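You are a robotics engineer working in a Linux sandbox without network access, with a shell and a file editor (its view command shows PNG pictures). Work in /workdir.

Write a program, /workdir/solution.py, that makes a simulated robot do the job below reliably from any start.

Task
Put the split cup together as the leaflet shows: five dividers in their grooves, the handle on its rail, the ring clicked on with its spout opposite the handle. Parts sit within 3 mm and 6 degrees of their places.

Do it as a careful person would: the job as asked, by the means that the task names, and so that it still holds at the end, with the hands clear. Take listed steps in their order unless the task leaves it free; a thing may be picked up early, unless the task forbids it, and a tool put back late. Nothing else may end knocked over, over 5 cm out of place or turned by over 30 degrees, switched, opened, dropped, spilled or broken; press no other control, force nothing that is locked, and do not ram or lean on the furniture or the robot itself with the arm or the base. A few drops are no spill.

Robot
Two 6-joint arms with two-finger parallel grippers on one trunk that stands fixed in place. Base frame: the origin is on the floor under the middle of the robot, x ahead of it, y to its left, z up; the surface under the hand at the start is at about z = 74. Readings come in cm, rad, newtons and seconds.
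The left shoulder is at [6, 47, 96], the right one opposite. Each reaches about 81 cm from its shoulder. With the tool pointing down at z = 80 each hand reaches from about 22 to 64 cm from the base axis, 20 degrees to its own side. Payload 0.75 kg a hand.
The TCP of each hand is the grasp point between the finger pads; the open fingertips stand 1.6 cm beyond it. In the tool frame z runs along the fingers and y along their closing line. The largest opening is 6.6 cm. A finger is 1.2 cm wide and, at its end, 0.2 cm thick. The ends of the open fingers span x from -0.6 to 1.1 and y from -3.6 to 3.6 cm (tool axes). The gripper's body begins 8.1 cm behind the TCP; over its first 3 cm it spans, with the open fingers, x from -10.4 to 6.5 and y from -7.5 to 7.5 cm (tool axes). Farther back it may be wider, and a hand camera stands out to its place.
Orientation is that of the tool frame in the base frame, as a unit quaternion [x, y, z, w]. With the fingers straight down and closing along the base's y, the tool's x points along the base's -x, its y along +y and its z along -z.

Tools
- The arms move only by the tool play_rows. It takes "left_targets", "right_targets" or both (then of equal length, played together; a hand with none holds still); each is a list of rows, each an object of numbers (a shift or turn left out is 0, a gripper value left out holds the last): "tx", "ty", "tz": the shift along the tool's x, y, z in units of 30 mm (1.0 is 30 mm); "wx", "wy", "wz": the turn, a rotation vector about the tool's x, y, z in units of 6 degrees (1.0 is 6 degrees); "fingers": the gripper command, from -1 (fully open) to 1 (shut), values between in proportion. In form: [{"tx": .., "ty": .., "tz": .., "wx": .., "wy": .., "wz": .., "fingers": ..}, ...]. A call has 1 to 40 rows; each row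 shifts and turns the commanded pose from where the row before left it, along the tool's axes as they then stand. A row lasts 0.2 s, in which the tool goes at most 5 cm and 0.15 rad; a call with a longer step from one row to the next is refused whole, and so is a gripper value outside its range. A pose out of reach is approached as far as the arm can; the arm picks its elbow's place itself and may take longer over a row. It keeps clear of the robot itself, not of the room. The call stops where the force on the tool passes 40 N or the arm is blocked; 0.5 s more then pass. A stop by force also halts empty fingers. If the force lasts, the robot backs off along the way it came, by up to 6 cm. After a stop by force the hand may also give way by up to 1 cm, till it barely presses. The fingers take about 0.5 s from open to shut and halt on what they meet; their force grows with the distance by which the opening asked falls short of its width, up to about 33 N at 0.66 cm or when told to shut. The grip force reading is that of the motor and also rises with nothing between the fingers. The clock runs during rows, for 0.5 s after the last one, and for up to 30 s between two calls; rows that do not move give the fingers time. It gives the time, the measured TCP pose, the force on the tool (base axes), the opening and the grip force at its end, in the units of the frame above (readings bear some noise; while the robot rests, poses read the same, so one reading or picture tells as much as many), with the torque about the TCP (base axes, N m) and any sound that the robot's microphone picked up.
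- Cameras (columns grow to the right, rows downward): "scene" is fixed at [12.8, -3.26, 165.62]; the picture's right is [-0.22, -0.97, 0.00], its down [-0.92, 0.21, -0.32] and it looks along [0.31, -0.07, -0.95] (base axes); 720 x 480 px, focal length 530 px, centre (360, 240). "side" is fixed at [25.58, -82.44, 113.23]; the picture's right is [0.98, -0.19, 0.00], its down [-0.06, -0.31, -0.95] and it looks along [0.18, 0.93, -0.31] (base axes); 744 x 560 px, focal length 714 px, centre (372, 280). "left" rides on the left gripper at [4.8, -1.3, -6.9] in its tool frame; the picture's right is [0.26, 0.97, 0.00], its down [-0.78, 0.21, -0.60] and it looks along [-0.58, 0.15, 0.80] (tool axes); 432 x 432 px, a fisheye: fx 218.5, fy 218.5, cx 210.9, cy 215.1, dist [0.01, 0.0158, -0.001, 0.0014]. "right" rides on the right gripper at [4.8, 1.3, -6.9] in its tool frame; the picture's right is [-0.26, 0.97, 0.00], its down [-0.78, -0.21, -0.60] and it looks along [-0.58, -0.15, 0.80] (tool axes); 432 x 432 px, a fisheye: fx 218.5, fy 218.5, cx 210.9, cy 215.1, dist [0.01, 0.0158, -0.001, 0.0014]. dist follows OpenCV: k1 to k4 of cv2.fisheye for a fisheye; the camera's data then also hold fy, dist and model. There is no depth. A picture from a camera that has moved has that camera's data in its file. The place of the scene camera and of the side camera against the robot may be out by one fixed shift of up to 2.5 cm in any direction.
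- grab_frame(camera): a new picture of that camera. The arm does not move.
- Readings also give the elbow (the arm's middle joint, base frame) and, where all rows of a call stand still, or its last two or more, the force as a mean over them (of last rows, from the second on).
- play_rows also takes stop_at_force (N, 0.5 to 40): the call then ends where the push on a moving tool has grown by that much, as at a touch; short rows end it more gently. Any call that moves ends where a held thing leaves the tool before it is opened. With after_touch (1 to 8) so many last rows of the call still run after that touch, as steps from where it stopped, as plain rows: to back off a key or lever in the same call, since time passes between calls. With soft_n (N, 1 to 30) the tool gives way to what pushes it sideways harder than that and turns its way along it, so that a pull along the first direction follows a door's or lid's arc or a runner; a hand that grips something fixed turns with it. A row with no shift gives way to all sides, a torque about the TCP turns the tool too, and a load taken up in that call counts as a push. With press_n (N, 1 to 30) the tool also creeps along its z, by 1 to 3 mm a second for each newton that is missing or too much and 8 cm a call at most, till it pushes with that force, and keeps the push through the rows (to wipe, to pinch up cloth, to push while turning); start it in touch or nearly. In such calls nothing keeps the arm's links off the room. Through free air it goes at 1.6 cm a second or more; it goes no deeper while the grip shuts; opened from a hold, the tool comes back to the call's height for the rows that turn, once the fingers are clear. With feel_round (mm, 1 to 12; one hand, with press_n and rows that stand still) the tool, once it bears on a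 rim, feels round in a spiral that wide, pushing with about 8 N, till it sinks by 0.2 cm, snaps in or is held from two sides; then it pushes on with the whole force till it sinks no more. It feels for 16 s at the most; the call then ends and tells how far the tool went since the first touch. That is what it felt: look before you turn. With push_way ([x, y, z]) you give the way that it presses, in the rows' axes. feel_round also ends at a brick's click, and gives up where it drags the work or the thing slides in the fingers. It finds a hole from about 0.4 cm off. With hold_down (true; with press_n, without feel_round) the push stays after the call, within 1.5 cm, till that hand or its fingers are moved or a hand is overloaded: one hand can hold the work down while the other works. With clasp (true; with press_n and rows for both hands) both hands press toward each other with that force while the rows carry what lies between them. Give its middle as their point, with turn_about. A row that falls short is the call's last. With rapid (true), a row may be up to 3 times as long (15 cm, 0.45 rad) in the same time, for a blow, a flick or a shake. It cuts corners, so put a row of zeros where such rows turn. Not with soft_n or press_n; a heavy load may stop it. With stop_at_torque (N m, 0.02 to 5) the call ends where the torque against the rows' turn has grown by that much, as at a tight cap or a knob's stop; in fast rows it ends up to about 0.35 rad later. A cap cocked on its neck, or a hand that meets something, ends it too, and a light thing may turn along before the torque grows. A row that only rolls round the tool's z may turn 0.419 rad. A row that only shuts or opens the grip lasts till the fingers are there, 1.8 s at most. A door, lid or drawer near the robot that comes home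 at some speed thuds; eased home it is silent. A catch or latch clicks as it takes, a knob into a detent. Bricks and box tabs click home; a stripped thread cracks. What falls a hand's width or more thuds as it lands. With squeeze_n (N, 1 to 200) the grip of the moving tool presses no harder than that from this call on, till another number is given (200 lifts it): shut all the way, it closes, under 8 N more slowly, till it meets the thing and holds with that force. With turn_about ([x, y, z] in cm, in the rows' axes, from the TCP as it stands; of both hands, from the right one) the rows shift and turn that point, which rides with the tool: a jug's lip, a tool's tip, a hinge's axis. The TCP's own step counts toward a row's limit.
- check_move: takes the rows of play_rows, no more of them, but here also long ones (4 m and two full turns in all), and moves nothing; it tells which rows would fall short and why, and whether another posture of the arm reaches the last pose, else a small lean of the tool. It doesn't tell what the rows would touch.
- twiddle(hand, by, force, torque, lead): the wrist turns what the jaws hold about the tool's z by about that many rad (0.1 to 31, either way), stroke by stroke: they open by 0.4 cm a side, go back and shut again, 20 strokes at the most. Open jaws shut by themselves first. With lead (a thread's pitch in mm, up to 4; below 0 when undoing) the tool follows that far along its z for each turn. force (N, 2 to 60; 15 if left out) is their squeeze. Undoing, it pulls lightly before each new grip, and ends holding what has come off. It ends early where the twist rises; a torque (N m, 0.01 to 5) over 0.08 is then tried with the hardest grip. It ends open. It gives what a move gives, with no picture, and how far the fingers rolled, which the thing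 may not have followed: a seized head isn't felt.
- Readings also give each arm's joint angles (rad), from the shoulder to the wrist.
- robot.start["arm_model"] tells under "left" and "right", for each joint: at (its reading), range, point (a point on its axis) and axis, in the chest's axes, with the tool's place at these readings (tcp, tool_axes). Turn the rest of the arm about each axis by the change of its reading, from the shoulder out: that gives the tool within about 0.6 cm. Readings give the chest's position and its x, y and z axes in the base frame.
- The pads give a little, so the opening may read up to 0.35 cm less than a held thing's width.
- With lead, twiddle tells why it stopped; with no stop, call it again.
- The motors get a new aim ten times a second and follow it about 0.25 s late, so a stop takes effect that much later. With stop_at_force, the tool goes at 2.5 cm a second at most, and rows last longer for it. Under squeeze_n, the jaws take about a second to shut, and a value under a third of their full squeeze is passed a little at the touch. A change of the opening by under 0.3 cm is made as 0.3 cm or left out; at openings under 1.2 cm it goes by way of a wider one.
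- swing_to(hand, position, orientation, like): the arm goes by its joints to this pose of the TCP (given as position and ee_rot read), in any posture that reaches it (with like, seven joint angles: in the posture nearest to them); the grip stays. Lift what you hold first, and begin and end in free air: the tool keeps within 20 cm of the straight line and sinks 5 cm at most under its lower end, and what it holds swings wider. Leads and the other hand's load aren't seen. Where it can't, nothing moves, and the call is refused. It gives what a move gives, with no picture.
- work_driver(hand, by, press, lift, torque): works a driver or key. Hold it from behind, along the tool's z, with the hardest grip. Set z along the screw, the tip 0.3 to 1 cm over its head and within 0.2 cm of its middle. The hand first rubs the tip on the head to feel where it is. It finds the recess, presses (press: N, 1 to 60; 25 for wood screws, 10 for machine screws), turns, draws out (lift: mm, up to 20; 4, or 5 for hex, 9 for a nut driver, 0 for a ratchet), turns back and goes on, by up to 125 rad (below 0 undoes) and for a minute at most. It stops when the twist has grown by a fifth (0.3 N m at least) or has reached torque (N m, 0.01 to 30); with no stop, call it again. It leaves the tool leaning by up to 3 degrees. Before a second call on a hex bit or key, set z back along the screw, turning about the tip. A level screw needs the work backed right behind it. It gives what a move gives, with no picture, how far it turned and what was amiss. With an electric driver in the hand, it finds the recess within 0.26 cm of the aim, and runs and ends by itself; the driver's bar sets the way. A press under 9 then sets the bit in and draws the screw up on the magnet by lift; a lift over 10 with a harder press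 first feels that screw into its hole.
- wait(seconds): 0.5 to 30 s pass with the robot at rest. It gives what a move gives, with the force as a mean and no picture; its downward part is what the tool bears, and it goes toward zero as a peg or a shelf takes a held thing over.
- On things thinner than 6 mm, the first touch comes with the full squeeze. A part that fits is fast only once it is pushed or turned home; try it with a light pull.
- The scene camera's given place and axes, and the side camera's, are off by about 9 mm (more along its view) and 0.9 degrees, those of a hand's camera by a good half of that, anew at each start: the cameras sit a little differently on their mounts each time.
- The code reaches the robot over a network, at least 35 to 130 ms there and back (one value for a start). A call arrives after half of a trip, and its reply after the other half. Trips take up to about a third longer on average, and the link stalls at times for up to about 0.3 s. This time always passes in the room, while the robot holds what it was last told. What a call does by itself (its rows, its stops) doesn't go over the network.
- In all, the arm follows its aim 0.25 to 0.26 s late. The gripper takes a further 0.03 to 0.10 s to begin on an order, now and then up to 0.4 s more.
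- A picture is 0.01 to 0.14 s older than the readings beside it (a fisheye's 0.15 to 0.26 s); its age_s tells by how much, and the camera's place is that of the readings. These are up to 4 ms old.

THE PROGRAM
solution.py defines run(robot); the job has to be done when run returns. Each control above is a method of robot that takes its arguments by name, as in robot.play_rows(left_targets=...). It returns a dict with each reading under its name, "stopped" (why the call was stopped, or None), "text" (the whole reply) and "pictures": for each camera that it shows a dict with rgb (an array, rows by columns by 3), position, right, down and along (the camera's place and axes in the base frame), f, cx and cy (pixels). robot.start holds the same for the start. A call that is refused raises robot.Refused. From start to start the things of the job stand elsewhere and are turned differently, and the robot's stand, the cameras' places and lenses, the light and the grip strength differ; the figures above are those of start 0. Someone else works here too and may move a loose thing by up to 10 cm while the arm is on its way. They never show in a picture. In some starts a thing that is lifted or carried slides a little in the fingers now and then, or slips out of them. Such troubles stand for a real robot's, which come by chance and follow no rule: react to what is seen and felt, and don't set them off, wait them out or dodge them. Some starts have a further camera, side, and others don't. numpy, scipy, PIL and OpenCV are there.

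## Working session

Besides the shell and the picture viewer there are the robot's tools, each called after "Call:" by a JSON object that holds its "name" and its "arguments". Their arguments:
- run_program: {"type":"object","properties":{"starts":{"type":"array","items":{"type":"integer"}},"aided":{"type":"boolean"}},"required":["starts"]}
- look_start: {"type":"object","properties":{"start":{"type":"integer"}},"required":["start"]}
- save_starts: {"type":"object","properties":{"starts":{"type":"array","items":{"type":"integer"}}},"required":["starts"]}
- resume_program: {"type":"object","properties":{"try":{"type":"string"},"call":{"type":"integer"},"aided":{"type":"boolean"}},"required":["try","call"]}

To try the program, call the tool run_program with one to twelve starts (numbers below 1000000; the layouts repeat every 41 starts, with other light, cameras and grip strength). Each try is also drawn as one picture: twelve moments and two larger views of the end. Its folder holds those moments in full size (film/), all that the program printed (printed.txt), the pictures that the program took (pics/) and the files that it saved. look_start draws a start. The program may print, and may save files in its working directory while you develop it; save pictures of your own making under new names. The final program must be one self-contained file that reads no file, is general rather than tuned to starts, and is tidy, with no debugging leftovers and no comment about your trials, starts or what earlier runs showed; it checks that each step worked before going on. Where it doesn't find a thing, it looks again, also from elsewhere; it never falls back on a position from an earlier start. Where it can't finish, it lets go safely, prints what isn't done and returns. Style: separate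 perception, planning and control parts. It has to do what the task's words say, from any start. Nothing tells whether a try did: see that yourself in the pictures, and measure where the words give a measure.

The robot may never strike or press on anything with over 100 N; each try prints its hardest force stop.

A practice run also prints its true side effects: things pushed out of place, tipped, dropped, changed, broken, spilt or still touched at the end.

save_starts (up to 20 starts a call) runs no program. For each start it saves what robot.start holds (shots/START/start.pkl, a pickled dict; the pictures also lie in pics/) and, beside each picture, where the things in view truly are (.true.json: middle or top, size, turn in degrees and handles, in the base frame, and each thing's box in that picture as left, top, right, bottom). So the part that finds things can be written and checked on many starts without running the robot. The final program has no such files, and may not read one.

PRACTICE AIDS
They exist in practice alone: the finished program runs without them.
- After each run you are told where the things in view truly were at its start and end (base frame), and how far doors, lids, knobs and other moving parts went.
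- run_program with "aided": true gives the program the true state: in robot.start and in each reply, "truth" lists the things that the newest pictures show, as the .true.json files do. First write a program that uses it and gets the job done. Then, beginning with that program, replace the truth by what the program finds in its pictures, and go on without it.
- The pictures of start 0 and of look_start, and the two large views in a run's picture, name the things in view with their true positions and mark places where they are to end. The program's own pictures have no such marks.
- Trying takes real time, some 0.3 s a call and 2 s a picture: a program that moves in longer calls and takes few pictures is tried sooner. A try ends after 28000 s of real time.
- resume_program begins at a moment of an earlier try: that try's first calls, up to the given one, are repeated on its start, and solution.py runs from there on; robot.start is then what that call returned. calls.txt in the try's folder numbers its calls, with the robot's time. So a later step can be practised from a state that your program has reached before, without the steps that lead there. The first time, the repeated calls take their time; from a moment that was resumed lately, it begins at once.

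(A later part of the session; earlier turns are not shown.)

View /workdir/view/a.png

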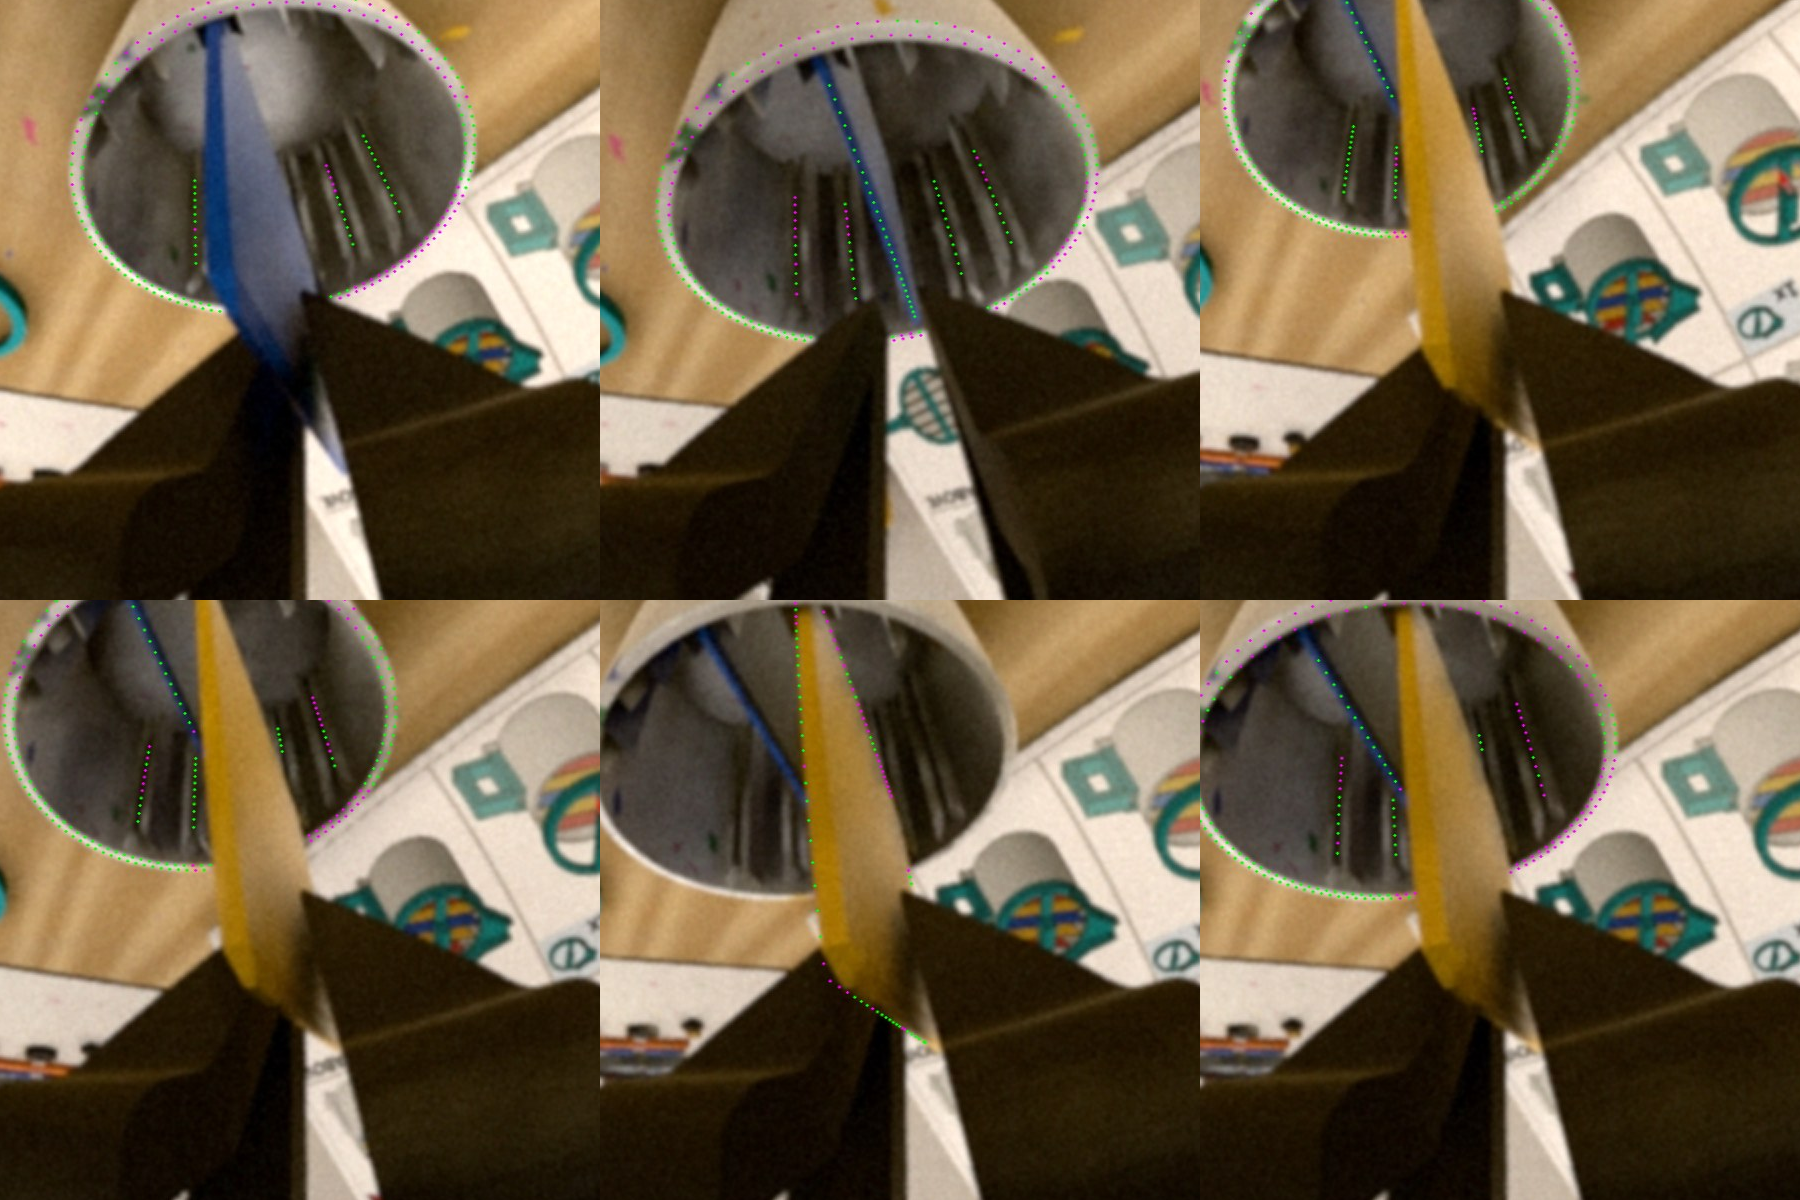

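```bash
cd /workdir; ls src dev; wc -l src/*; cat src/00* src/10* src/20*
```

```text
dev:
__pycache__
build.py
c1.py
cases.py
cm0.pkl
cm16.pkl
cm3.pkl
cm5.pkl
crop.py
cupM.pkl
cupviews.pkl
cupviews2.pkl
d11.py
data0.py
e.py
ed.py
ent.py
f0.txt
f1.py
f1.txt
f2.pkl
f2.py
f3.pkl
f3.py
f4.py
fake.py
g1.py
geo.py
grips.py
h_data.py
h_fault.py
h_log.py
h_probe.py
h_settle.py
handle.pkl
kin0.py
last.py
lg.sh
lib0.py
m1.py
m2.py
m3.py
m4.py
m5.py
m6.py
moved.py
r1.pkl
r1.py
r2.py
refine.py
rel.py
ring.pkl
sheet.py
show.py
sol.py
sol_old.py
src_v1
stand.py
survey.py
t.py
t1.py
t10.py
t11.py
t2.py
t3.py
t3x.py
t4.py
t5.py
t6.py
t7.py
t8.py
t9.py
tab.py
viz.py
why.py

src:
00_geometry.py
10_models.py
20_perception.py
30_kinematics.py
35_scene.py
40_planning.py
50_control.py
60_task.py
   200 src/00_geometry.py
   103 src/10_models.py
   421 src/20_perception.py
   147 src/30_kinematics.py
   321 src/35_scene.py
   336 src/40_planning.py
   169 src/50_control.py
   520 src/60_task.py
  2217 total
"""Puts the split cup together: five dividers, then the handle, then the spout ring.

Every part is located by fitting its known shape to the outlines in the hand cameras' pictures.
The same fits calibrate the arms as the job goes on.  Lengths are in cm, angles in rad.
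"""
import contextlib
import functools
import itertools
from dataclasses import dataclass, replace

import cv2
import numpy as np
from scipy.optimize import least_squares
from scipy.spatial import ConvexHull
from scipy.spatial.transform import Rotation

# ======================================================================================
# Geometry
# ======================================================================================

DEG = np.pi / 180
X, Y, Z = np.eye(3)


def frame(rotation=None, position=(0, 0, 0)):
    """A 4 x 4 pose."""
    pose = np.eye(4)
    if rotation is not None:
        pose[:3, :3] = rotation
    pose[:3, 3] = position
    return pose


def shift(x=0.0, y=0.0, z=0.0):
    return frame(None, (x, y, z))


def turn(axis, angle):
    return frame(Rotation.from_rotvec(axis * angle).as_matrix())


def upright(x, y, z, yaw):
    return shift(x, y, z) @ turn(Z, yaw)


def inverse(pose):
    return frame(pose[:3, :3].T, -pose[:3, :3].T @ pose[:3, 3])


def apply(pose, points):
    return np.asarray(points, float) @ pose[:3, :3].T + pose[:3, 3]


def from_twist(twist):
    """A pose from a shift and a rotation vector."""
    return frame(Rotation.from_rotvec(twist[3:]).as_matrix(), twist[:3])


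def to_twist(pose):
    return np.r_[pose[:3, 3], Rotation.from_matrix(pose[:3, :3]).as_rotvec()]


def between(start, end, share):
    """A pose on the straight way from one pose to another."""
    rotation = Rotation.from_rotvec(share * to_twist(inverse(start) @ end)[3:]).as_matrix()
    return frame(start[:3, :3] @ rotation, start[:3, 3] + share * (end[:3, 3] - start[:3, 3]))


def about(point, motion):
    """The same motion, but turning about this point."""
    return shift(*point) @ motion @ inverse(shift(*point))


def yaw_of(pose):
    return np.arctan2(pose[1, 0], pose[0, 0])


def lean_of(pose):
    return np.arccos(np.clip(pose[2, 2], -1, 1))


def wrap(angle):
    return (angle + np.pi) % (2 * np.pi) - np.pi


def norm(vectors):
    return np.linalg.norm(vectors, axis=-1)


def unit(vectors):
    return vectors / np.maximum(norm(vectors), 1e-9)[..., None]


def soft_step(value, middle, width):
    """Rises from 0 to 1 round the middle; a negative width makes it fall."""
    return 0.5 + 0.5 * np.tanh((value - middle) / width)


class Convex:
    """A convex solid, given by its corners."""

    def __init__(self, corners):
        self.corners = np.asarray(corners, float)
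        faces = ConvexHull(self.corners).equations
        self.planes = faces[np.unique(faces.round(4) + 0.0, axis=0, return_index=True)[1]]

    def depth(self, origin, rays):
        """How far each ray runs before it enters the solid; infinite if it misses."""
        slope = rays @ self.planes[:, :3].T
        slope[np.abs(slope) < 1e-9] = 1e-9
        run = -(self.planes[:, :3] @ origin + self.planes[:, 3]) / slope
        enter = np.where(slope < 0, run, 0).max(-1).clip(0)
        leave = np.where(slope > 0, run, np.inf).min(-1)
        return np.where(enter < leave, enter, np.inf)

    def distance(self, points):
        """At least how far outside the solid each point lies."""
        return (points @ self.planes[:, :3].T + self.planes[:, 3]).max(-1)

    def holds(self, points):
        return self.distance(points) < 0

    def edges(self, spacing):
        """Points along the edges, and the edges' directions there."""
        on_face = np.abs(self.corners @ self.planes[:, :3].T + self.planes[:, 3]) < 1e-3
        points, tangents = [], []
        for i, j in itertools.combinations(range(len(self.corners)), 2):
            if (on_face[i] & on_face[j]).sum() >= 2:
                span = self.corners[j] - self.corners[i]
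                count = max(1, round(norm(span) / spacing))
                points.append(self.corners[i] + np.outer((np.arange(count) + 0.5) / count, span))
                tangents.append(np.tile(unit(span), (count, 1)))
        return np.vstack(points), np.vstack(tangents)


def box(xs, ys, zs):
    return Convex(list(itertools.product(xs, ys, zs)))


def circle(radius, height, spacing):
    """Points of a level circle, and its directions there."""
    angles = np.linspace(0, 2 * np.pi, round(2 * np.pi * radius / spacing), endpoint=False)
    cos, sin = np.cos(angles), np.sin(angles)
    return np.c_[radius * cos, radius * sin, np.full_like(cos, height)], np.c_[-sin, cos, 0 * cos]


class Tube:
    """An upright hollow cylinder round the z axis."""

    def __init__(self, inner, outer, bottom, top):
        self.inner, self.outer, self.bottom, self.top = inner, outer, bottom, top
        self.corners = np.vstack([circle(outer, z, 2.0)[0] for z in (bottom, top)])

    def depth(self, origin, rays):
        flat = np.maximum((rays[..., :2] ** 2).sum(-1), 1e-12)
        nearest = -(rays[..., :2] @ origin[:2]) / flat
        miss = origin[:2] @ origin[:2] - flat * nearest ** 2
        outer, inner = (np.sqrt(np.maximum(r * r - miss, 0) / flat) for r in (self.outer, self.inner))
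        rise = np.where(np.abs(rays[..., 2]) < 1e-9, 1e-9, rays[..., 2])
        ends = (self.bottom - origin[2]) / rise, (self.top - origin[2]) / rise
        enter = np.maximum(np.minimum(*ends), nearest - outer).clip(0)
        leave = np.minimum(np.maximum(*ends), nearest + outer)
        enter = np.where(np.abs(enter - nearest) < inner, nearest + inner, enter)
        return np.where(enter < leave, enter, np.inf)

    def holds(self, points):
        radius, height = norm(points[:, :2]), points[:, 2]
        return (self.inner < radius) & (radius < self.outer) & (self.bottom < height) & (height < self.top)

    def edges(self, spacing):
        rims = [circle(r, z, spacing) for r in (self.inner, self.outer) if r for z in (self.bottom, self.top)]
        return np.vstack([rim[0] for rim in rims]), np.vstack([rim[1] for rim in rims])


class Shape:
    """A rigid thing of one colour, made of solids.  Fits turn it about its pivot."""

    def __init__(self, colour, solids, pivot=(0, 0, 0), spacing=0.25):
        self.colour, self.solids, self.pivot = colour, solids, np.asarray(pivot, float)
        self.corners = np.vstack([solid.corners for solid in solids])
        self.low, self.high, self.hull = self.corners.min(0), self.corners.max(0), Convex(self.corners)
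        edges = [solid.edges(spacing) for solid in solids]
        self.points, self.tangents = (np.vstack(column) for column in zip(*edges))

    def filling(self, heights, spacing):
        """Points of a grid that lie inside the shape."""
        steps = spacing * np.arange(-20, 21)
        grid = np.array(list(itertools.product(steps, steps, heights)))
        return grid[np.any([solid.holds(grid) for solid in self.solids], axis=0)]

    def depth(self, pose, rays):
        """Depth along rays from the origin of the frame in which the shape has this pose."""
        origin, local = inverse(pose)[:3, 3], rays @ pose[:3, :3]
        near = norm(np.cross((self.low + self.high) / 2 - origin, local)) < norm(self.high - self.low) / 2
        depth = np.full(near.shape, np.inf)
        if near.any():
            depth[near] = np.min([solid.depth(origin, local[near]) for solid in self.solids], axis=0)
        return depth


# ======================================================================================
# Shapes of the parts and of the hand
# ======================================================================================

TABLE = 74.0
CUP_RADIUS, CUP_BORE, CUP_HEIGHT, CUP_FLOOR = 5.1, 4.85, 8.5, 0.47
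DIVIDER_HEIGHT, DIVIDER_THICKNESS = 7.9, 0.22
DIVIDER_WIDTH = {"blue": 9.5, "yellow": 8.8, "red": 6.6}
GROOVE_OFFSET = {"blue": 0.0, "yellow": 1.72, "red": 3.33}
RIB_END = {"blue": 4.08, "yellow": 3.72, "red": 2.68}
GROOVES = [("blue", 0), ("yellow", 1), ("yellow", -1), ("red", 1), ("red", -1)]    # in the leaflet's order
RACK_PITCH, RACK_FLOOR, RACK_HEIGHT = 4.2, 0.6, 2.2
RACK_SLOTS = [("blue", 0), ("yellow", 2), ("yellow", -2), ("red", 1), ("red", -1)]
HANDLE_HEIGHT, RAIL_TOP = 5.8, 7.3
RING_SKIRT, RING_TOP = 1.05, 2.7
HANDLE_SEAT = shift(7.7, 0, 1.18)                   # places in the cup, whose x axis points to its rail
RING_SEAT = shift(0, 0, CUP_HEIGHT - 0.7)
MAX_GAP, FINGERTIP = 6.6, np.array([0.42, 0, 1.59])
BOTH = (1, -1)


def divider_seat(colour, side):
    return shift(0, side * GROOVE_OFFSET[colour], CUP_FLOOR)


def make_divider(colour):
    half = DIVIDER_WIDTH[colour] / 2
    plate = box((-half, half), (-DIVIDER_THICKNESS / 2, DIVIDER_THICKNESS / 2), (0, DIVIDER_HEIGHT))
    return Shape(colour, [plate], (0, 0, DIVIDER_HEIGHT / 2))


def make_rail():
    return [box((5.0, 6.4), (-1.2, 1.2), (0, 1.2)), box((5.0, 5.65), (-0.4, 0.4), (1.2, 7.0)),
            box((5.65, 5.95), (-0.75, 0.75), (1.2, RAIL_TOP))]


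def make_cup():
    solids = [Tube(CUP_BORE, CUP_RADIUS, 0, CUP_HEIGHT), Tube(0, CUP_BORE, 0, CUP_FLOOR)] + make_rail()
    for (colour, side), end in itertools.product(GROOVES, BOTH):
        y = side * GROOVE_OFFSET[colour]
        solids.append(box((end * RIB_END[colour], end * DIVIDER_WIDTH[colour] / 2), (y - 0.45, y + 0.45), (0, 7.8)))
    return Shape("white", solids, (0, 0, CUP_HEIGHT), spacing=2.0)


def make_handle():
    tall, loop = (0, HANDLE_HEIGHT), (-0.86, 0.86)
    solids = [box((-1.65, -1.32), (-1.2, 1.2), tall), box((1.4, 2.48), loop, (0, 5.77)),
              box((-1.32, 1.4), loop, (0, 0.6)), box((-1.32, 1.4), loop, (4.87, 5.77))]
    for side in BOTH:
        solids += [box((-2.5, -1.65), (0.82 * side, 1.2 * side), tall),
                   box((-2.5, -2.16), (0.46 * side, 0.82 * side), tall)]
    return Shape("teal", solids, (0, 0, HANDLE_HEIGHT / 2), spacing=0.2)


def make_ring():
    top = RING_SKIRT
    solids = [Tube(5.2, 5.45, 0, top - 0.05), Tube(4.565, 5.45, top - 0.05, top),
              box((-0.59, 0.59), (-5, 5), (top - 0.05, top + 0.02)), box((-0.54, 0.54), (-1.53, 1.53), (top, 2.67)),
              Convex([(x, y * side, z - sink) for x, y, z in ((-7.18, 1.1, 1.83), (-4.6, 2.4, top))
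                      for side in BOTH for sink in (0, 0.2)])]
    posts = [(-2.39, 4.83, top), (-4.77, 2.44, top), (-7.35, 1.05, 1.6)]
    for side, wall in itertools.product(BOTH, (posts[:2], posts[1:])):
        solids.append(Convex([(x + 0.2 * inner, (y - 0.27 * inner) * side, z)
                              for x, y, foot in wall for z in (foot, 2.42) for inner in (0, 1)]))
    return Shape("teal", solids, (0, 0, top))


@functools.lru_cache(maxsize=None)
def make_fingers(gap):
    """Both fingers in the tool's frame; only the lines of their tips are used for fitting."""
    def solid(profile, side, thickness):
        return Convex([(x, side * (gap / 2 + 0.099 * (1.59 - z) + outer * thickness(z)), z)
                       for x, z in profile for outer in (0, 1)])

    wedge = [(0.92, 1.59), (-0.08, 1.59), (-2.71, -5.7), (2.37, -5.7)]
    knuckle = circle(0.87, 0, 0.55)[0][:, :2] + (1.97, -5.05)
    root = [(2.3, -5.7), (-2.0, -5.7), (-2.0, -8.1), (2.3, -8.1)]
    solids = [solid(wedge, side, lambda z: 0.135 + 0.316 * (1.59 - z)) for side in BOTH]
    solids += [solid(profile, side, lambda z: 1.9) for profile in (knuckle, root) for side in BOTH]
    fingers = Shape("black", solids, (4.79, 0, -6.94), spacing=0.15)
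    tips = fingers.points[:, 2] > -4.0
    fingers.points, fingers.tangents = fingers.points[tips], fingers.tangents[tips]
    return fingers


@functools.lru_cache(maxsize=None)
def hand_points(gap):
    """Points all over the fingers, the camera and the gripper's body, in the tool's frame."""
    body = [box((3.2, 6.5), (-2.9, 2.9), (-9, -5.6)), box((-4, 4), (-7.5, 7.5), (-14, -8.1)),
            Convex([(x, y, z) for x, z in ((-10.4, -8.1), (-13, -11), (-13, -16), (6.5, -16), (6.5, -8.1))
                    for y in (-3, 3)])]
    solids = make_fingers(gap).solids[:2] + body
    return np.vstack([solid.edges(2.5)[0] for solid in solids] + [solid.corners for solid in solids])


CUP, HANDLE, RING = make_cup(), make_handle(), make_ring()
LEAFLET = Shape("white", [Convex([(x, y, z) for x in (-21, 21) for y, z in ((-9.65, 0), (9.65, 0), (4.4, 26.5))])],
                spacing=2.0)
RACK = Shape("wood", [box((-3, 3), (-10.5, 10.5), (0, RACK_HEIGHT))], spacing=2.0)
STAND = Shape("black", [box((-20, 17.8), (-65, 65), (0, 10))], spacing=20)     # the slab on which the arms stand, with a margin
DIVIDERS = {colour: make_divider(colour) for colour in DIVIDER_WIDTH}


# ======================================================================================
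# Perception
# ======================================================================================

WOOD_TINT = np.array([0.22, -0.36])     # log(red / green), log(blue / green) of the table top
BLACK_LEVEL = 12.0
DISC = cv2.getStructuringElement(cv2.MORPH_ELLIPSE, (13, 13))


def tint_of(rgb):
    logs = np.log(rgb + BLACK_LEVEL)
    return np.stack([logs[..., 0] - logs[..., 1], logs[..., 2] - logs[..., 1]], -1)


class Picture:
    """A camera picture with its lens, its colours balanced so that the table looks standard."""

    def __init__(self, data, pose, gains=(1, 1, 1)):
        self.pose = pose
        self.focal, self.centre = np.array([data["f"], data.get("fy", data["f"])]), np.array([data["cx"], data["cy"]])
        self.fisheye = np.asarray(data["dist"], float) if data.get("model") == "fisheye" else None
        self.rgb = cv2.GaussianBlur(data["rgb"] * np.float32(gains), (0, 0), 0.6)
        self.blockers = []              # (shape, pose in the camera's frame) of what hides things
        self._maps = {}

    def _stretch(self, angle):
        return np.polyval(np.r_[self.fisheye[::-1], 1], angle * angle)

    def project(self, points):
        """Pixels of points given in the camera's frame."""
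        if self.fisheye is None:
            return points[..., :2] / np.maximum(points[..., 2:], 1e-3) * self.focal + self.centre
< truncated lines 432-527 >
...ss each line."""
        return self.pixels[:, None] + np.atleast_2d(offsets)[..., None] * self.normals[:, None]


def trace(picture, shape, pose, points, tangents, margin=3.0):
    """The points of a shape that nothing hides; its pose is given in the camera's frame."""
    spots = apply(pose, points)
    pixels = picture.project(spots)
    along = picture.project(apply(pose, points + 0.01 * tangents)) - pixels
    lines = Traces(points, pixels, unit(along[:, ::-1]) * [1, -1])
    end_on = norm(along) < 0.0012 * picture.focal[0] / norm(spots)
    lines = lines[picture.inside(pixels) & ~end_on & (shape.depth(pose, unit(spots)) > norm(spots) - 0.08)]
    free = picture.nearest_blocker(picture.rays(lines.across([-margin, 0, margin]))).min(1)
    return lines[free > norm(apply(pose, lines.points)) - 0.1]


def outline(picture, shape, pose):
    """The visible outline of a shape, thinned where its points crowd, with normals that point out of it."""
    lines = trace(picture, shape, pose, shape.points, shape.tangents)
    covered = np.isfinite(shape.depth(pose, picture.rays(lines.across([-2.5, -0.3, 0.3, 2.5]))))
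    ahead, behind = ~covered[:, 2:].any(1), ~covered[:, :2].any(1)
    lines.normals[behind] *= -1
    lines = lines[ahead != behind]
    return lines[np.unique(np.round(lines.pixels / 2), axis=0, return_index=True)[1]]


@dataclass
class Cues:
    """For each traced point, places across its line where the picture shows such a line."""
    lines: Traces
    offsets: np.ndarray
    scores: np.ndarray
    noise: float = 1.0


SCAN_STEP = 0.5


def scan_offsets(reach):
    return np.arange(-reach - SCAN_STEP, reach + 1.5 * SCAN_STEP, SCAN_STEP)


def peaks(lines, offsets, response, score, noise=1.0):
    """The local maxima of a response across each line, to a fraction of a pixel."""
    before, here, after = response[:, :-2], response[:, 1:-1], response[:, 2:]
    is_peak = (here > before) & (here >= after)
    fraction = 0.5 * (before - after) / np.minimum(before - 2 * here + after, -1e-9)
    return Cues(lines, offsets[1:-1] + SCAN_STEP * fraction.clip(-1, 1), is_peak * score[:, 1:-1], noise)


def outline_cues(picture, shape, pose, reach):
    """Places where the shape's colour ends; the glossy parts fade where they are seen aslant."""
    lines = outline(picture, shape, pose)
    if not len(lines):
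        return []
    offsets, colours = scan_offsets(reach), [shape.colour] + ["faded " + shape.colour] * (shape.colour != "black")
    change = norm(sample(picture.rgb, lines.across(offsets + 0.6)) - sample(picture.rgb, lines.across(offsets - 0.6)))
    ending = np.max([sample(likeness, lines.across(offsets - 1.4)) - sample(likeness, lines.across(offsets + 1.8))
                     for likeness in map(picture.likeness, colours)], axis=0)
    return [peaks(lines, offsets, change, soft_step(ending, 0.25, 0.15) * change / (change + 8))]


def rim_cues(picture, pose, reach):
    """Places where the cup's bright rim ends, on its outside and on its inside."""
    offsets, pale, found = scan_offsets(reach), picture.likeness("pale"), []
    for radius, outward in ((CUP_RADIUS, 1.01), (CUP_BORE, 0.99)):
        lines = trace(picture, CUP, pose, *circle(radius, CUP_HEIGHT, 0.3))
        if len(lines):
            away = picture.project(apply(pose, lines.points * [outward, outward, 1])) - lines.pixels
            lines.normals *= np.sign((away * lines.normals).sum(1))[:, None]
            drop = sample(pale, lines.across(offsets - 0.6)) - sample(pale, lines.across(offsets + 0.6))
            on_rim = sample(picture.likeness("rim"), lines.across(offsets - 1.2))
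            found.append(peaks(lines, offsets, drop, on_rim * drop.clip(0) / (np.abs(drop) + 10)))
    return found


def groove_points(grooves):
    return np.array([(end * RIB_END[colour], side * GROOVE_OFFSET[colour], z)
                     for colour, side in grooves for end in BOTH for z in np.arange(3.0, 7.5, 0.4)]).reshape(-1, 3)


def faces_camera(points, pose):
    """Which groove points the camera sees from the front; only there does a groove show as a dark line."""
    toward = inverse(pose)[:3, 3] - points
    ahead = -toward[:, 0] * np.sign(points[:, 0])
    return ahead > np.maximum(1.3 * np.abs(toward[:, 1]), 0.2 * toward[:, 2])


def groove_depth(picture, middles, ribs):
    """How clearly the picture shows a dark line between two light ribs that have dark gaps beside them."""
    def shade(steps):
        return np.mean([np.log(sample(picture.likeness("pale"), middles + step * ribs) + 20) for step in steps], axis=0)

    return shade(BOTH) - np.maximum(shade([0]), shade([-2.6, 2.6]))


def groove_cues(picture, pose, reach, grooves):
    points = groove_points(grooves)
    points = points[faces_camera(points, pose)]
    lines = trace(picture, CUP, pose, points, np.tile(Z, (len(points), 1)))
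    if not len(lines):
        return []
    offsets = scan_offsets(reach)
    rib = ((picture.project(apply(pose, lines.points + 0.27 * Y)) - lines.pixels) * lines.normals).sum(1)
    depth = groove_depth(picture, lines.across(offsets), (rib[:, None] * lines.normals)[:, None])
    return [peaks(lines, offsets, depth, depth.clip(0) / (np.abs(depth) + 0.05), noise=1.5)]


def top_cues(picture, shape, pose, reach):
    """Places where a divider's top edge shows as a vivid line; its faces only mirror what is round them."""
    along = np.arange(0.15, RIB_END[shape.colour], 0.3)
    points = np.array([(end * x, 0, DIVIDER_HEIGHT) for x in along for end in BOTH])
    lines = trace(picture, shape, pose, points, np.tile(X, (len(points), 1)))
    if not len(lines):
        return []
    offsets, vivid = scan_offsets(reach), picture.likeness("vivid")
    half = np.abs(((picture.project(apply(pose, lines.points + DIVIDER_THICKNESS / 2 * Y)) - lines.pixels) * lines.normals).sum(1))
    before, here, after = (sample(vivid, lines.across(offsets + side * (half[:, None] + 1.5))) for side in (-1, 0, 1))
    ridge = here - (before + after) / 2
    coloured = sample(picture.likeness(shape.colour), lines.across(offsets))
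    return [peaks(lines, offsets, ridge, soft_step(coloured, 0.35, 0.15) * ridge.clip(0) / (np.abs(ridge) + 5))]


def part_cues(picture, shape, pose, reach):
    """Lines of a part that sits in the cup."""
    return (top_cues if shape in DIVIDERS.values() else outline_cues)(picture, shape, pose, reach)


def cup_cues(picture, pose, reach, empty_grooves, parts):
    """The cup's rim, its empty grooves and the parts that it holds."""
    others = picture.blockers
    placed = [(shape, pose @ seat) for shape, seat in parts]
    picture.blockers = others + placed
    found = rim_cues(picture, pose, reach) + groove_cues(picture, pose, reach, empty_grooves)
    for index, (shape, seat) in enumerate(parts):
        picture.blockers = others + [(CUP, pose)] + placed[:index] + placed[index + 1:]
        for cues in part_cues(picture, shape, pose @ seat, reach):
            cues.lines.points, cues.noise = apply(seat, cues.lines.points), 1.5
            found.append(cues)
    picture.blockers = others
    return found


CUP_WALL = Shape("white", CUP.solids[:1])
CUP_YAWS = np.arange(360) * DEG


def cup_yaw_votes(picture, pose, empty_grooves, parts):
    """The evidence for each further turn of a cup whose rim is known."""
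    turns = np.array([pose @ turn(Z, yaw) for yaw in CUP_YAWS])

    def seen(points):
        spots = np.asarray(points) @ turns[:, :3, :3].transpose(0, 2, 1) + turns[:, None, :3, 3]
        pixels, rays = picture.project(spots), unit(spots)
        free = np.minimum(CUP_WALL.depth(pose, rays), picture.nearest_blocker(rays)) > norm(spots) - 0.1
        return pixels, free & picture.inside(pixels)

    votes = np.zeros(len(CUP_YAWS))
    if empty_grooves:
        points = groove_points(empty_grooves)
        pixels, visible = seen(points)
        visible &= np.array([faces_camera(points, turned) for turned in turns])
        depth = groove_depth(picture, pixels, seen(points + 0.27 * Y)[0] - pixels)
        votes += (np.tanh(depth / 0.1) * visible).sum(1) / 20
    for shape, seat in parts:
        if shape is not RING:
            top = apply(seat, shape.filling([shape.high[2] - 0.1], 0.5))
            pixels, visible = seen(top)
            votes += 2 * ((sample(picture.likeness(shape.colour), pixels) - 0.3) * visible).mean(1)
    rail = [(x, y, 1.2) for x in (6.05, 6.25) for y in np.arange(-1, 1.1, 0.25)]
    rail += [(5.8, y, z) for y in np.arange(-0.6, 0.7, 0.2) for z in (4.0, 5.5, 7.0)]
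    pixels, visible = seen(rail)
    unlike_wood = sample(picture.likeness("not wood"), pixels) * visible
    beside = np.maximum(np.roll(unlike_wood, 25, 0), np.roll(unlike_wood, -25, 0))
    visible &= np.roll(visible, 25, 0) & np.roll(visible, -25, 0)
    return votes + 3 * ((unlike_wood - beside - 0.1) * visible).mean(1)


def lead_of(votes):
    """How far the best turn is ahead of all turns that aren't near it."""
    ranked = np.roll(votes, -votes.argmax())
    return ranked[0] - ranked[8:-7].max()


def candidates(picture, marks, centre, radius, yaws, count=1, allowed=None):
    """Upright poses on the table, best first, at which a thing's marks fall on their colours.

    marks: pairs of a colour and points, at a few heights, in the thing's frame.
    allowed: tells for points of the table whether the thing may stand there.
    """
    cell = 0.25
    pad = int(max(norm(points[:, :2]).max() for _, points in marks) / cell) + 2
    size = 2 * int(radius / cell) + 1
    steps = cell * (np.arange(size + 2 * pad) - size // 2 - pad)
    ground = np.stack(np.meshgrid(steps + centre[0], steps + centre[1], [TABLE], indexing="ij"), -1)[:, :, 0]
    layers = {}
    for colour, height in {(colour, z) for colour, points in marks for z in points[:, 2]}:
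        pixels = picture.project(apply(inverse(picture.pose), ground + height * Z))
        shown = np.maximum(picture.likeness(colour), 0.3 * picture.likeness("black"))
        layer = np.where(picture.inside(pixels), sample(shown, pixels), np.float32(0.25))
        layers[colour, height] = cv2.GaussianBlur(layer + cv2.dilate(layer, np.ones((3, 3))), (0, 0), 0.8) / 2
    scores = np.zeros((len(yaws), size, size), np.float32)
    for score, yaw in zip(scores, yaws):
        for colour, points in marks:
            for (i, j), height in zip(np.rint(apply(turn(Z, yaw), points)[:, :2] / cell).astype(int) + pad, points[:, 2]):
                score += layers[colour, height][i:i + size, j:j + size]
    scores /= sum(len(points) for _, points in marks)
    if allowed:
        scores *= allowed(ground[pad:-pad, pad:-pad])
    found = []
    for _ in range(count):
        k, i, j = np.unravel_index(scores.argmax(), scores.shape)
        found.append((float(scores[k, i, j]), upright(*ground[i + pad, j + pad], yaws[k])))
        scores[np.abs(wrap(yaws - yaws[k])) < 35 * DEG, max(i - 10, 0):i + 11, max(j - 10, 0):j + 11] = 0
    return found


CUP_MARKS = [("rim", circle((CUP_RADIUS + CUP_BORE) / 2, CUP_HEIGHT, 0.4)[0])]
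HANDLE_MARKS = [("teal", HANDLE.filling([0.3, 2.0, 3.7, 5.5], 0.48)), ("not teal", circle(4.6, 3.0, 1.0)[0])]
RING_MARKS = [("teal", RING.filling([1.02, 1.5], 0.55))]
LEAFLET_MARKS = [
    ("not wood", np.array([(x, -9.65 + 0.53 * z, z) for z in (0.8, 4, 8, 12) for x in np.linspace(-20.2, 20.2, 12)])),
    ("wood", np.array([(x, -10.6, 0) for x in np.linspace(-20, 20, 24)]
                      + [(22.2 * side, y, 0) for side in BOTH for y in np.arange(-10, -6, 0.5)]))]


def rack_marks(slots):
    return [(colour, DIVIDERS[colour].filling([4.0, 6.0, 7.6], 1.0) + (0, RACK_PITCH * slot, RACK_FLOOR))
            for colour, slot in slots]


def table_outline(picture):
    """The convex patch of the table that the picture shows."""
    wood = cv2.morphologyEx((picture.likeness("wood") > 0.5).astype(np.uint8), cv2.MORPH_OPEN, np.ones((7, 7)))
    patches = cv2.findContours(wood, cv2.RETR_EXTERNAL, cv2.CHAIN_APPROX_SIMPLE)[0]
    spots = picture.on_level(max(patches, key=cv2.contourArea)[:, 0].astype(float), TABLE)
    return Convex(np.vstack([spots - 100 * Z, spots + 100 * Z]))


@dataclass
class Fit:
    """A shape's pose in the camera's frame, and how well the picture bears it out."""
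    pose: np.ndarray
    information: np.ndarray     # inverse covariance of a twist about the pivot, from the picture alone
    support: float              # share of the expected lines that were found
    count: int                  # number of points found

    def merit(self):
        return self.support * self.count / (self.count + 10)

    def is_sound(self):
        return self.support > 0.55 and self.count >= 25


def fit(picture, shape, guess, slack, reach=8.0, cues=None, prior=None):
    """Moves a shape from a guess till its lines lie on the picture's.

    slack: the standard deviations of the prior pose (the guess, unless given), as a twist about the pivot.
    """
    pivot, pose = shift(*shape.pivot), guess
    prior = guess if prior is None else prior
    stiffness = np.diag(np.asarray(slack, float) ** -2.0)
    result = Fit(guess, np.zeros((6, 6)), 0.0, 0)
    for stage_reach in [r for r in (reach, reach / 2) if r > 3] + [3.0, 2.0]:
        found = cues(picture, pose, stage_reach) if cues else outline_cues(picture, shape, pose, stage_reach)
        if not found:
            return result
        points, pixels, normals = (np.vstack([getattr(c.lines, key) for c in found])
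                                   for key in ("points", "pixels", "normals"))
        offsets, scores = np.vstack([c.offsets for c in found]), np.vstack([c.scores for c in found])
        noise = np.concatenate([np.full(len(c.lines), c.noise) for c in found])
        rows = np.arange(len(points))

        def across(trial):
            return ((picture.project(apply(trial, points)) - pixels) * normals).sum(1)

        for spread in np.geomspace(stage_reach * 0.7, max(0.6, stage_reach / 6), 6):
            now = across(pose)
            rating = scores * np.exp(-0.25 * ((offsets - now[:, None]) / spread) ** 2)
            best = rating.argmax(1)
            error = offsets[rows, best] - now
            weight = scores[rows, best] / (1 + (error / spread) ** 2) ** 2 / noise ** 2
            slope = np.stack([across(pose @ pivot @ from_twist(1e-4 * axis) @ inverse(pivot)) - now
                              for axis in np.eye(6)], 1) / 1e-4
            information = slope.T @ (slope * weight[:, None]) / (2 * spread) ** 2
            pull = slope.T @ (weight * error) / (2 * spread) ** 2
            strain = to_twist(inverse(prior @ pivot) @ pose @ pivot)
            step = np.linalg.solve(information + stiffness, pull - stiffness @ strain)
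            pose = pose @ pivot @ from_twist(step) @ inverse(pivot)
        hits = (scores[rows, best] > 0.2) & (np.abs(error) < 1.2)
        result = Fit(pose, information, float(np.average(hits, weights=noise ** -2)), int(hits.sum()))
    return result
```

```bash
cd /workdir; sed -n 24,135p src/20*
```

```text
        self._maps = {}

    def _stretch(self, angle):
        return np.polyval(np.r_[self.fisheye[::-1], 1], angle * angle)

    def project(self, points):
        """Pixels of points given in the camera's frame."""
        if self.fisheye is None:
            return points[..., :2] / np.maximum(points[..., 2:], 1e-3) * self.focal + self.centre
        radius = norm(points[..., :2]) + 1e-9
        angle = np.arctan2(radius, points[..., 2])
        return points[..., :2] * (angle * self._stretch(angle) / radius)[..., None] * self.focal + self.centre

    def rays(self, pixels):
        flat = (pixels - self.centre) / self.focal
        if self.fisheye is None:
            return unit(np.concatenate([flat, np.ones_like(flat[..., :1])], -1))
        angle = radius = norm(flat) + 1e-9
        for _ in range(8):
            angle = radius / self._stretch(angle)
        return np.concatenate([flat * (np.sin(angle) / radius)[..., None], np.cos(angle)[..., None]], -1)

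    def on_level(self, pixels, height):
        """Where the pixels' rays meet a level plane, in the base frame."""
        rays, origin = self.rays(pixels) @ self.pose[:3, :3].T, self.pose[:3, 3]
        return origin + rays * ((height - origin[2]) / np.minimum(rays[..., 2:], -0.05))

    def inside(self, pixels, margin=4):
        size = np.array(self.rgb.shape[1::-1])
        within = ((pixels > margin) & (pixels < size - 1 - margin)).all(-1)
        if self.fisheye is not None:
            within &= norm((pixels - self.centre) / self.focal) < 1.07
        return within

    def nearest_blocker(self, rays):
        depths = [shape.depth(pose, rays) for shape, pose in self.blockers]
        return np.min(depths + [np.full(rays.shape[:-1], np.inf)], axis=0)

    def pixel_grid(self, step):
        height, width = self.rgb.shape[:2]
        return np.stack(np.meshgrid(np.arange(0, width, step), np.arange(0, height, step)), -1).astype(float)

    def table_gains(self):
        """Channel gains that give the table top its standard colour."""
        pixels = self.pixel_grid(3)
        spots, rgb = self.on_level(pixels, TABLE), self.rgb[::3, ::3]
        chosen = self.inside(pixels) & (np.abs(spots[..., 0] - 42) < 16) & (np.abs(spots[..., 1]) < 45)
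        chosen &= (rgb[..., 0] > 0.4 * np.percentile(rgb[..., 0], 85)) & (tint_of(rgb)[..., 1] < -0.15)
        if chosen.sum() < 200:
            return np.ones(3)
        green = 150.0
        standard = (green + BLACK_LEVEL) * np.exp([WOOD_TINT[0], 0, WOOD_TINT[1]]) - BLACK_LEVEL
        return standard / np.median(rgb[chosen], axis=0)

    def likeness(self, colour):
        """For each pixel, from 0 to 1, how much it looks like this colour."""
        if not self._maps:
            red, blue = np.moveaxis(tint_of(self.rgb), -1, 0)
            light, pale = self.rgb.max(-1), self.rgb.min(-1)
            lit = soft_step(light, 32, 8)
            self._maps = {
                "teal": soft_step(red, -0.12, -0.15) * soft_step(blue, 0.33, -0.1) * lit,
                "blue": soft_step(blue, 0.0, 0.25) * lit,
                "red": soft_step(red, 0.6, 0.15) * lit,
                "yellow": soft_step(blue, -0.7, -0.4) * soft_step(red, 0.6, -0.1) * lit,
                "faded teal": ((0.17 - red) / 0.4).clip(0, 1) * soft_step(blue, 0.33, -0.1) * lit,
                "faded blue": ((blue + 0.1) / 0.35).clip(0, 1) * lit,
                "faded red": ((red - 0.15) / 0.6).clip(0, 1) * lit,
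                "faded yellow": ((-blue - 0.15) / 0.7).clip(0, 1) * soft_step(red, 0.6, -0.1) * lit,
                "white": soft_step(blue, -0.24, 0.06) * soft_step(blue, 0.25, -0.06)
                * soft_step(np.abs(red), 0.25, -0.06) * soft_step(light, 70, 15),
                "wood": soft_step(np.abs(blue - WOOD_TINT[1] + 0.1), 0.27, -0.04)
                * soft_step(np.abs(red - WOOD_TINT[0]), 0.16, -0.04) * soft_step(light, 75, 10),
                "black": soft_step(light, 70, -20),
                "pale": pale,
                "vivid": light - pale,
                "rim": soft_step(np.log(pale + 20) - np.log(cv2.morphologyEx(pale, cv2.MORPH_OPEN, DISC) + 20), 0.2, 0.1)
                * soft_step(blue, -0.3, 0.08),
            }
            self._maps["not teal"] = 1 - self._maps["teal"]
            self._maps["not wood"] = (1 - self._maps["wood"]) * soft_step(light, 70, 15)
        return self._maps[colour]


def sample(image, pixels):
    """The image at fractional pixels, which come as a 2-D array of points."""
    pixels = pixels.astype(np.float32)
    return cv2.remap(image, pixels[..., 0], pixels[..., 1], cv2.INTER_CUBIC, borderMode=cv2.BORDER_REPLICATE)


@dataclass
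class Traces:
    """Points on lines of a shape, as the picture would show them."""
    points: np.ndarray
    pixels: np.ndarray
    normals: np.ndarray

    def __getitem__(self, chosen):
        return Traces(self.points[chosen], self.pixels[chosen], self.normals[chosen])

    def __len__(self):
        return len(self.points)

    def across(self, offsets):
        """Pixels at these distances across each line."""
        return self.pixels[:, None] + np.atleast_2d(offsets)[..., None] * self.normals[:, None]


def trace(picture, shape, pose, points, tangents, margin=3.0):
    """The points of a shape that nothing hides; its pose is given in the camera's frame."""
    spots = apply(pose, points)
    pixels = picture.project(spots)
```

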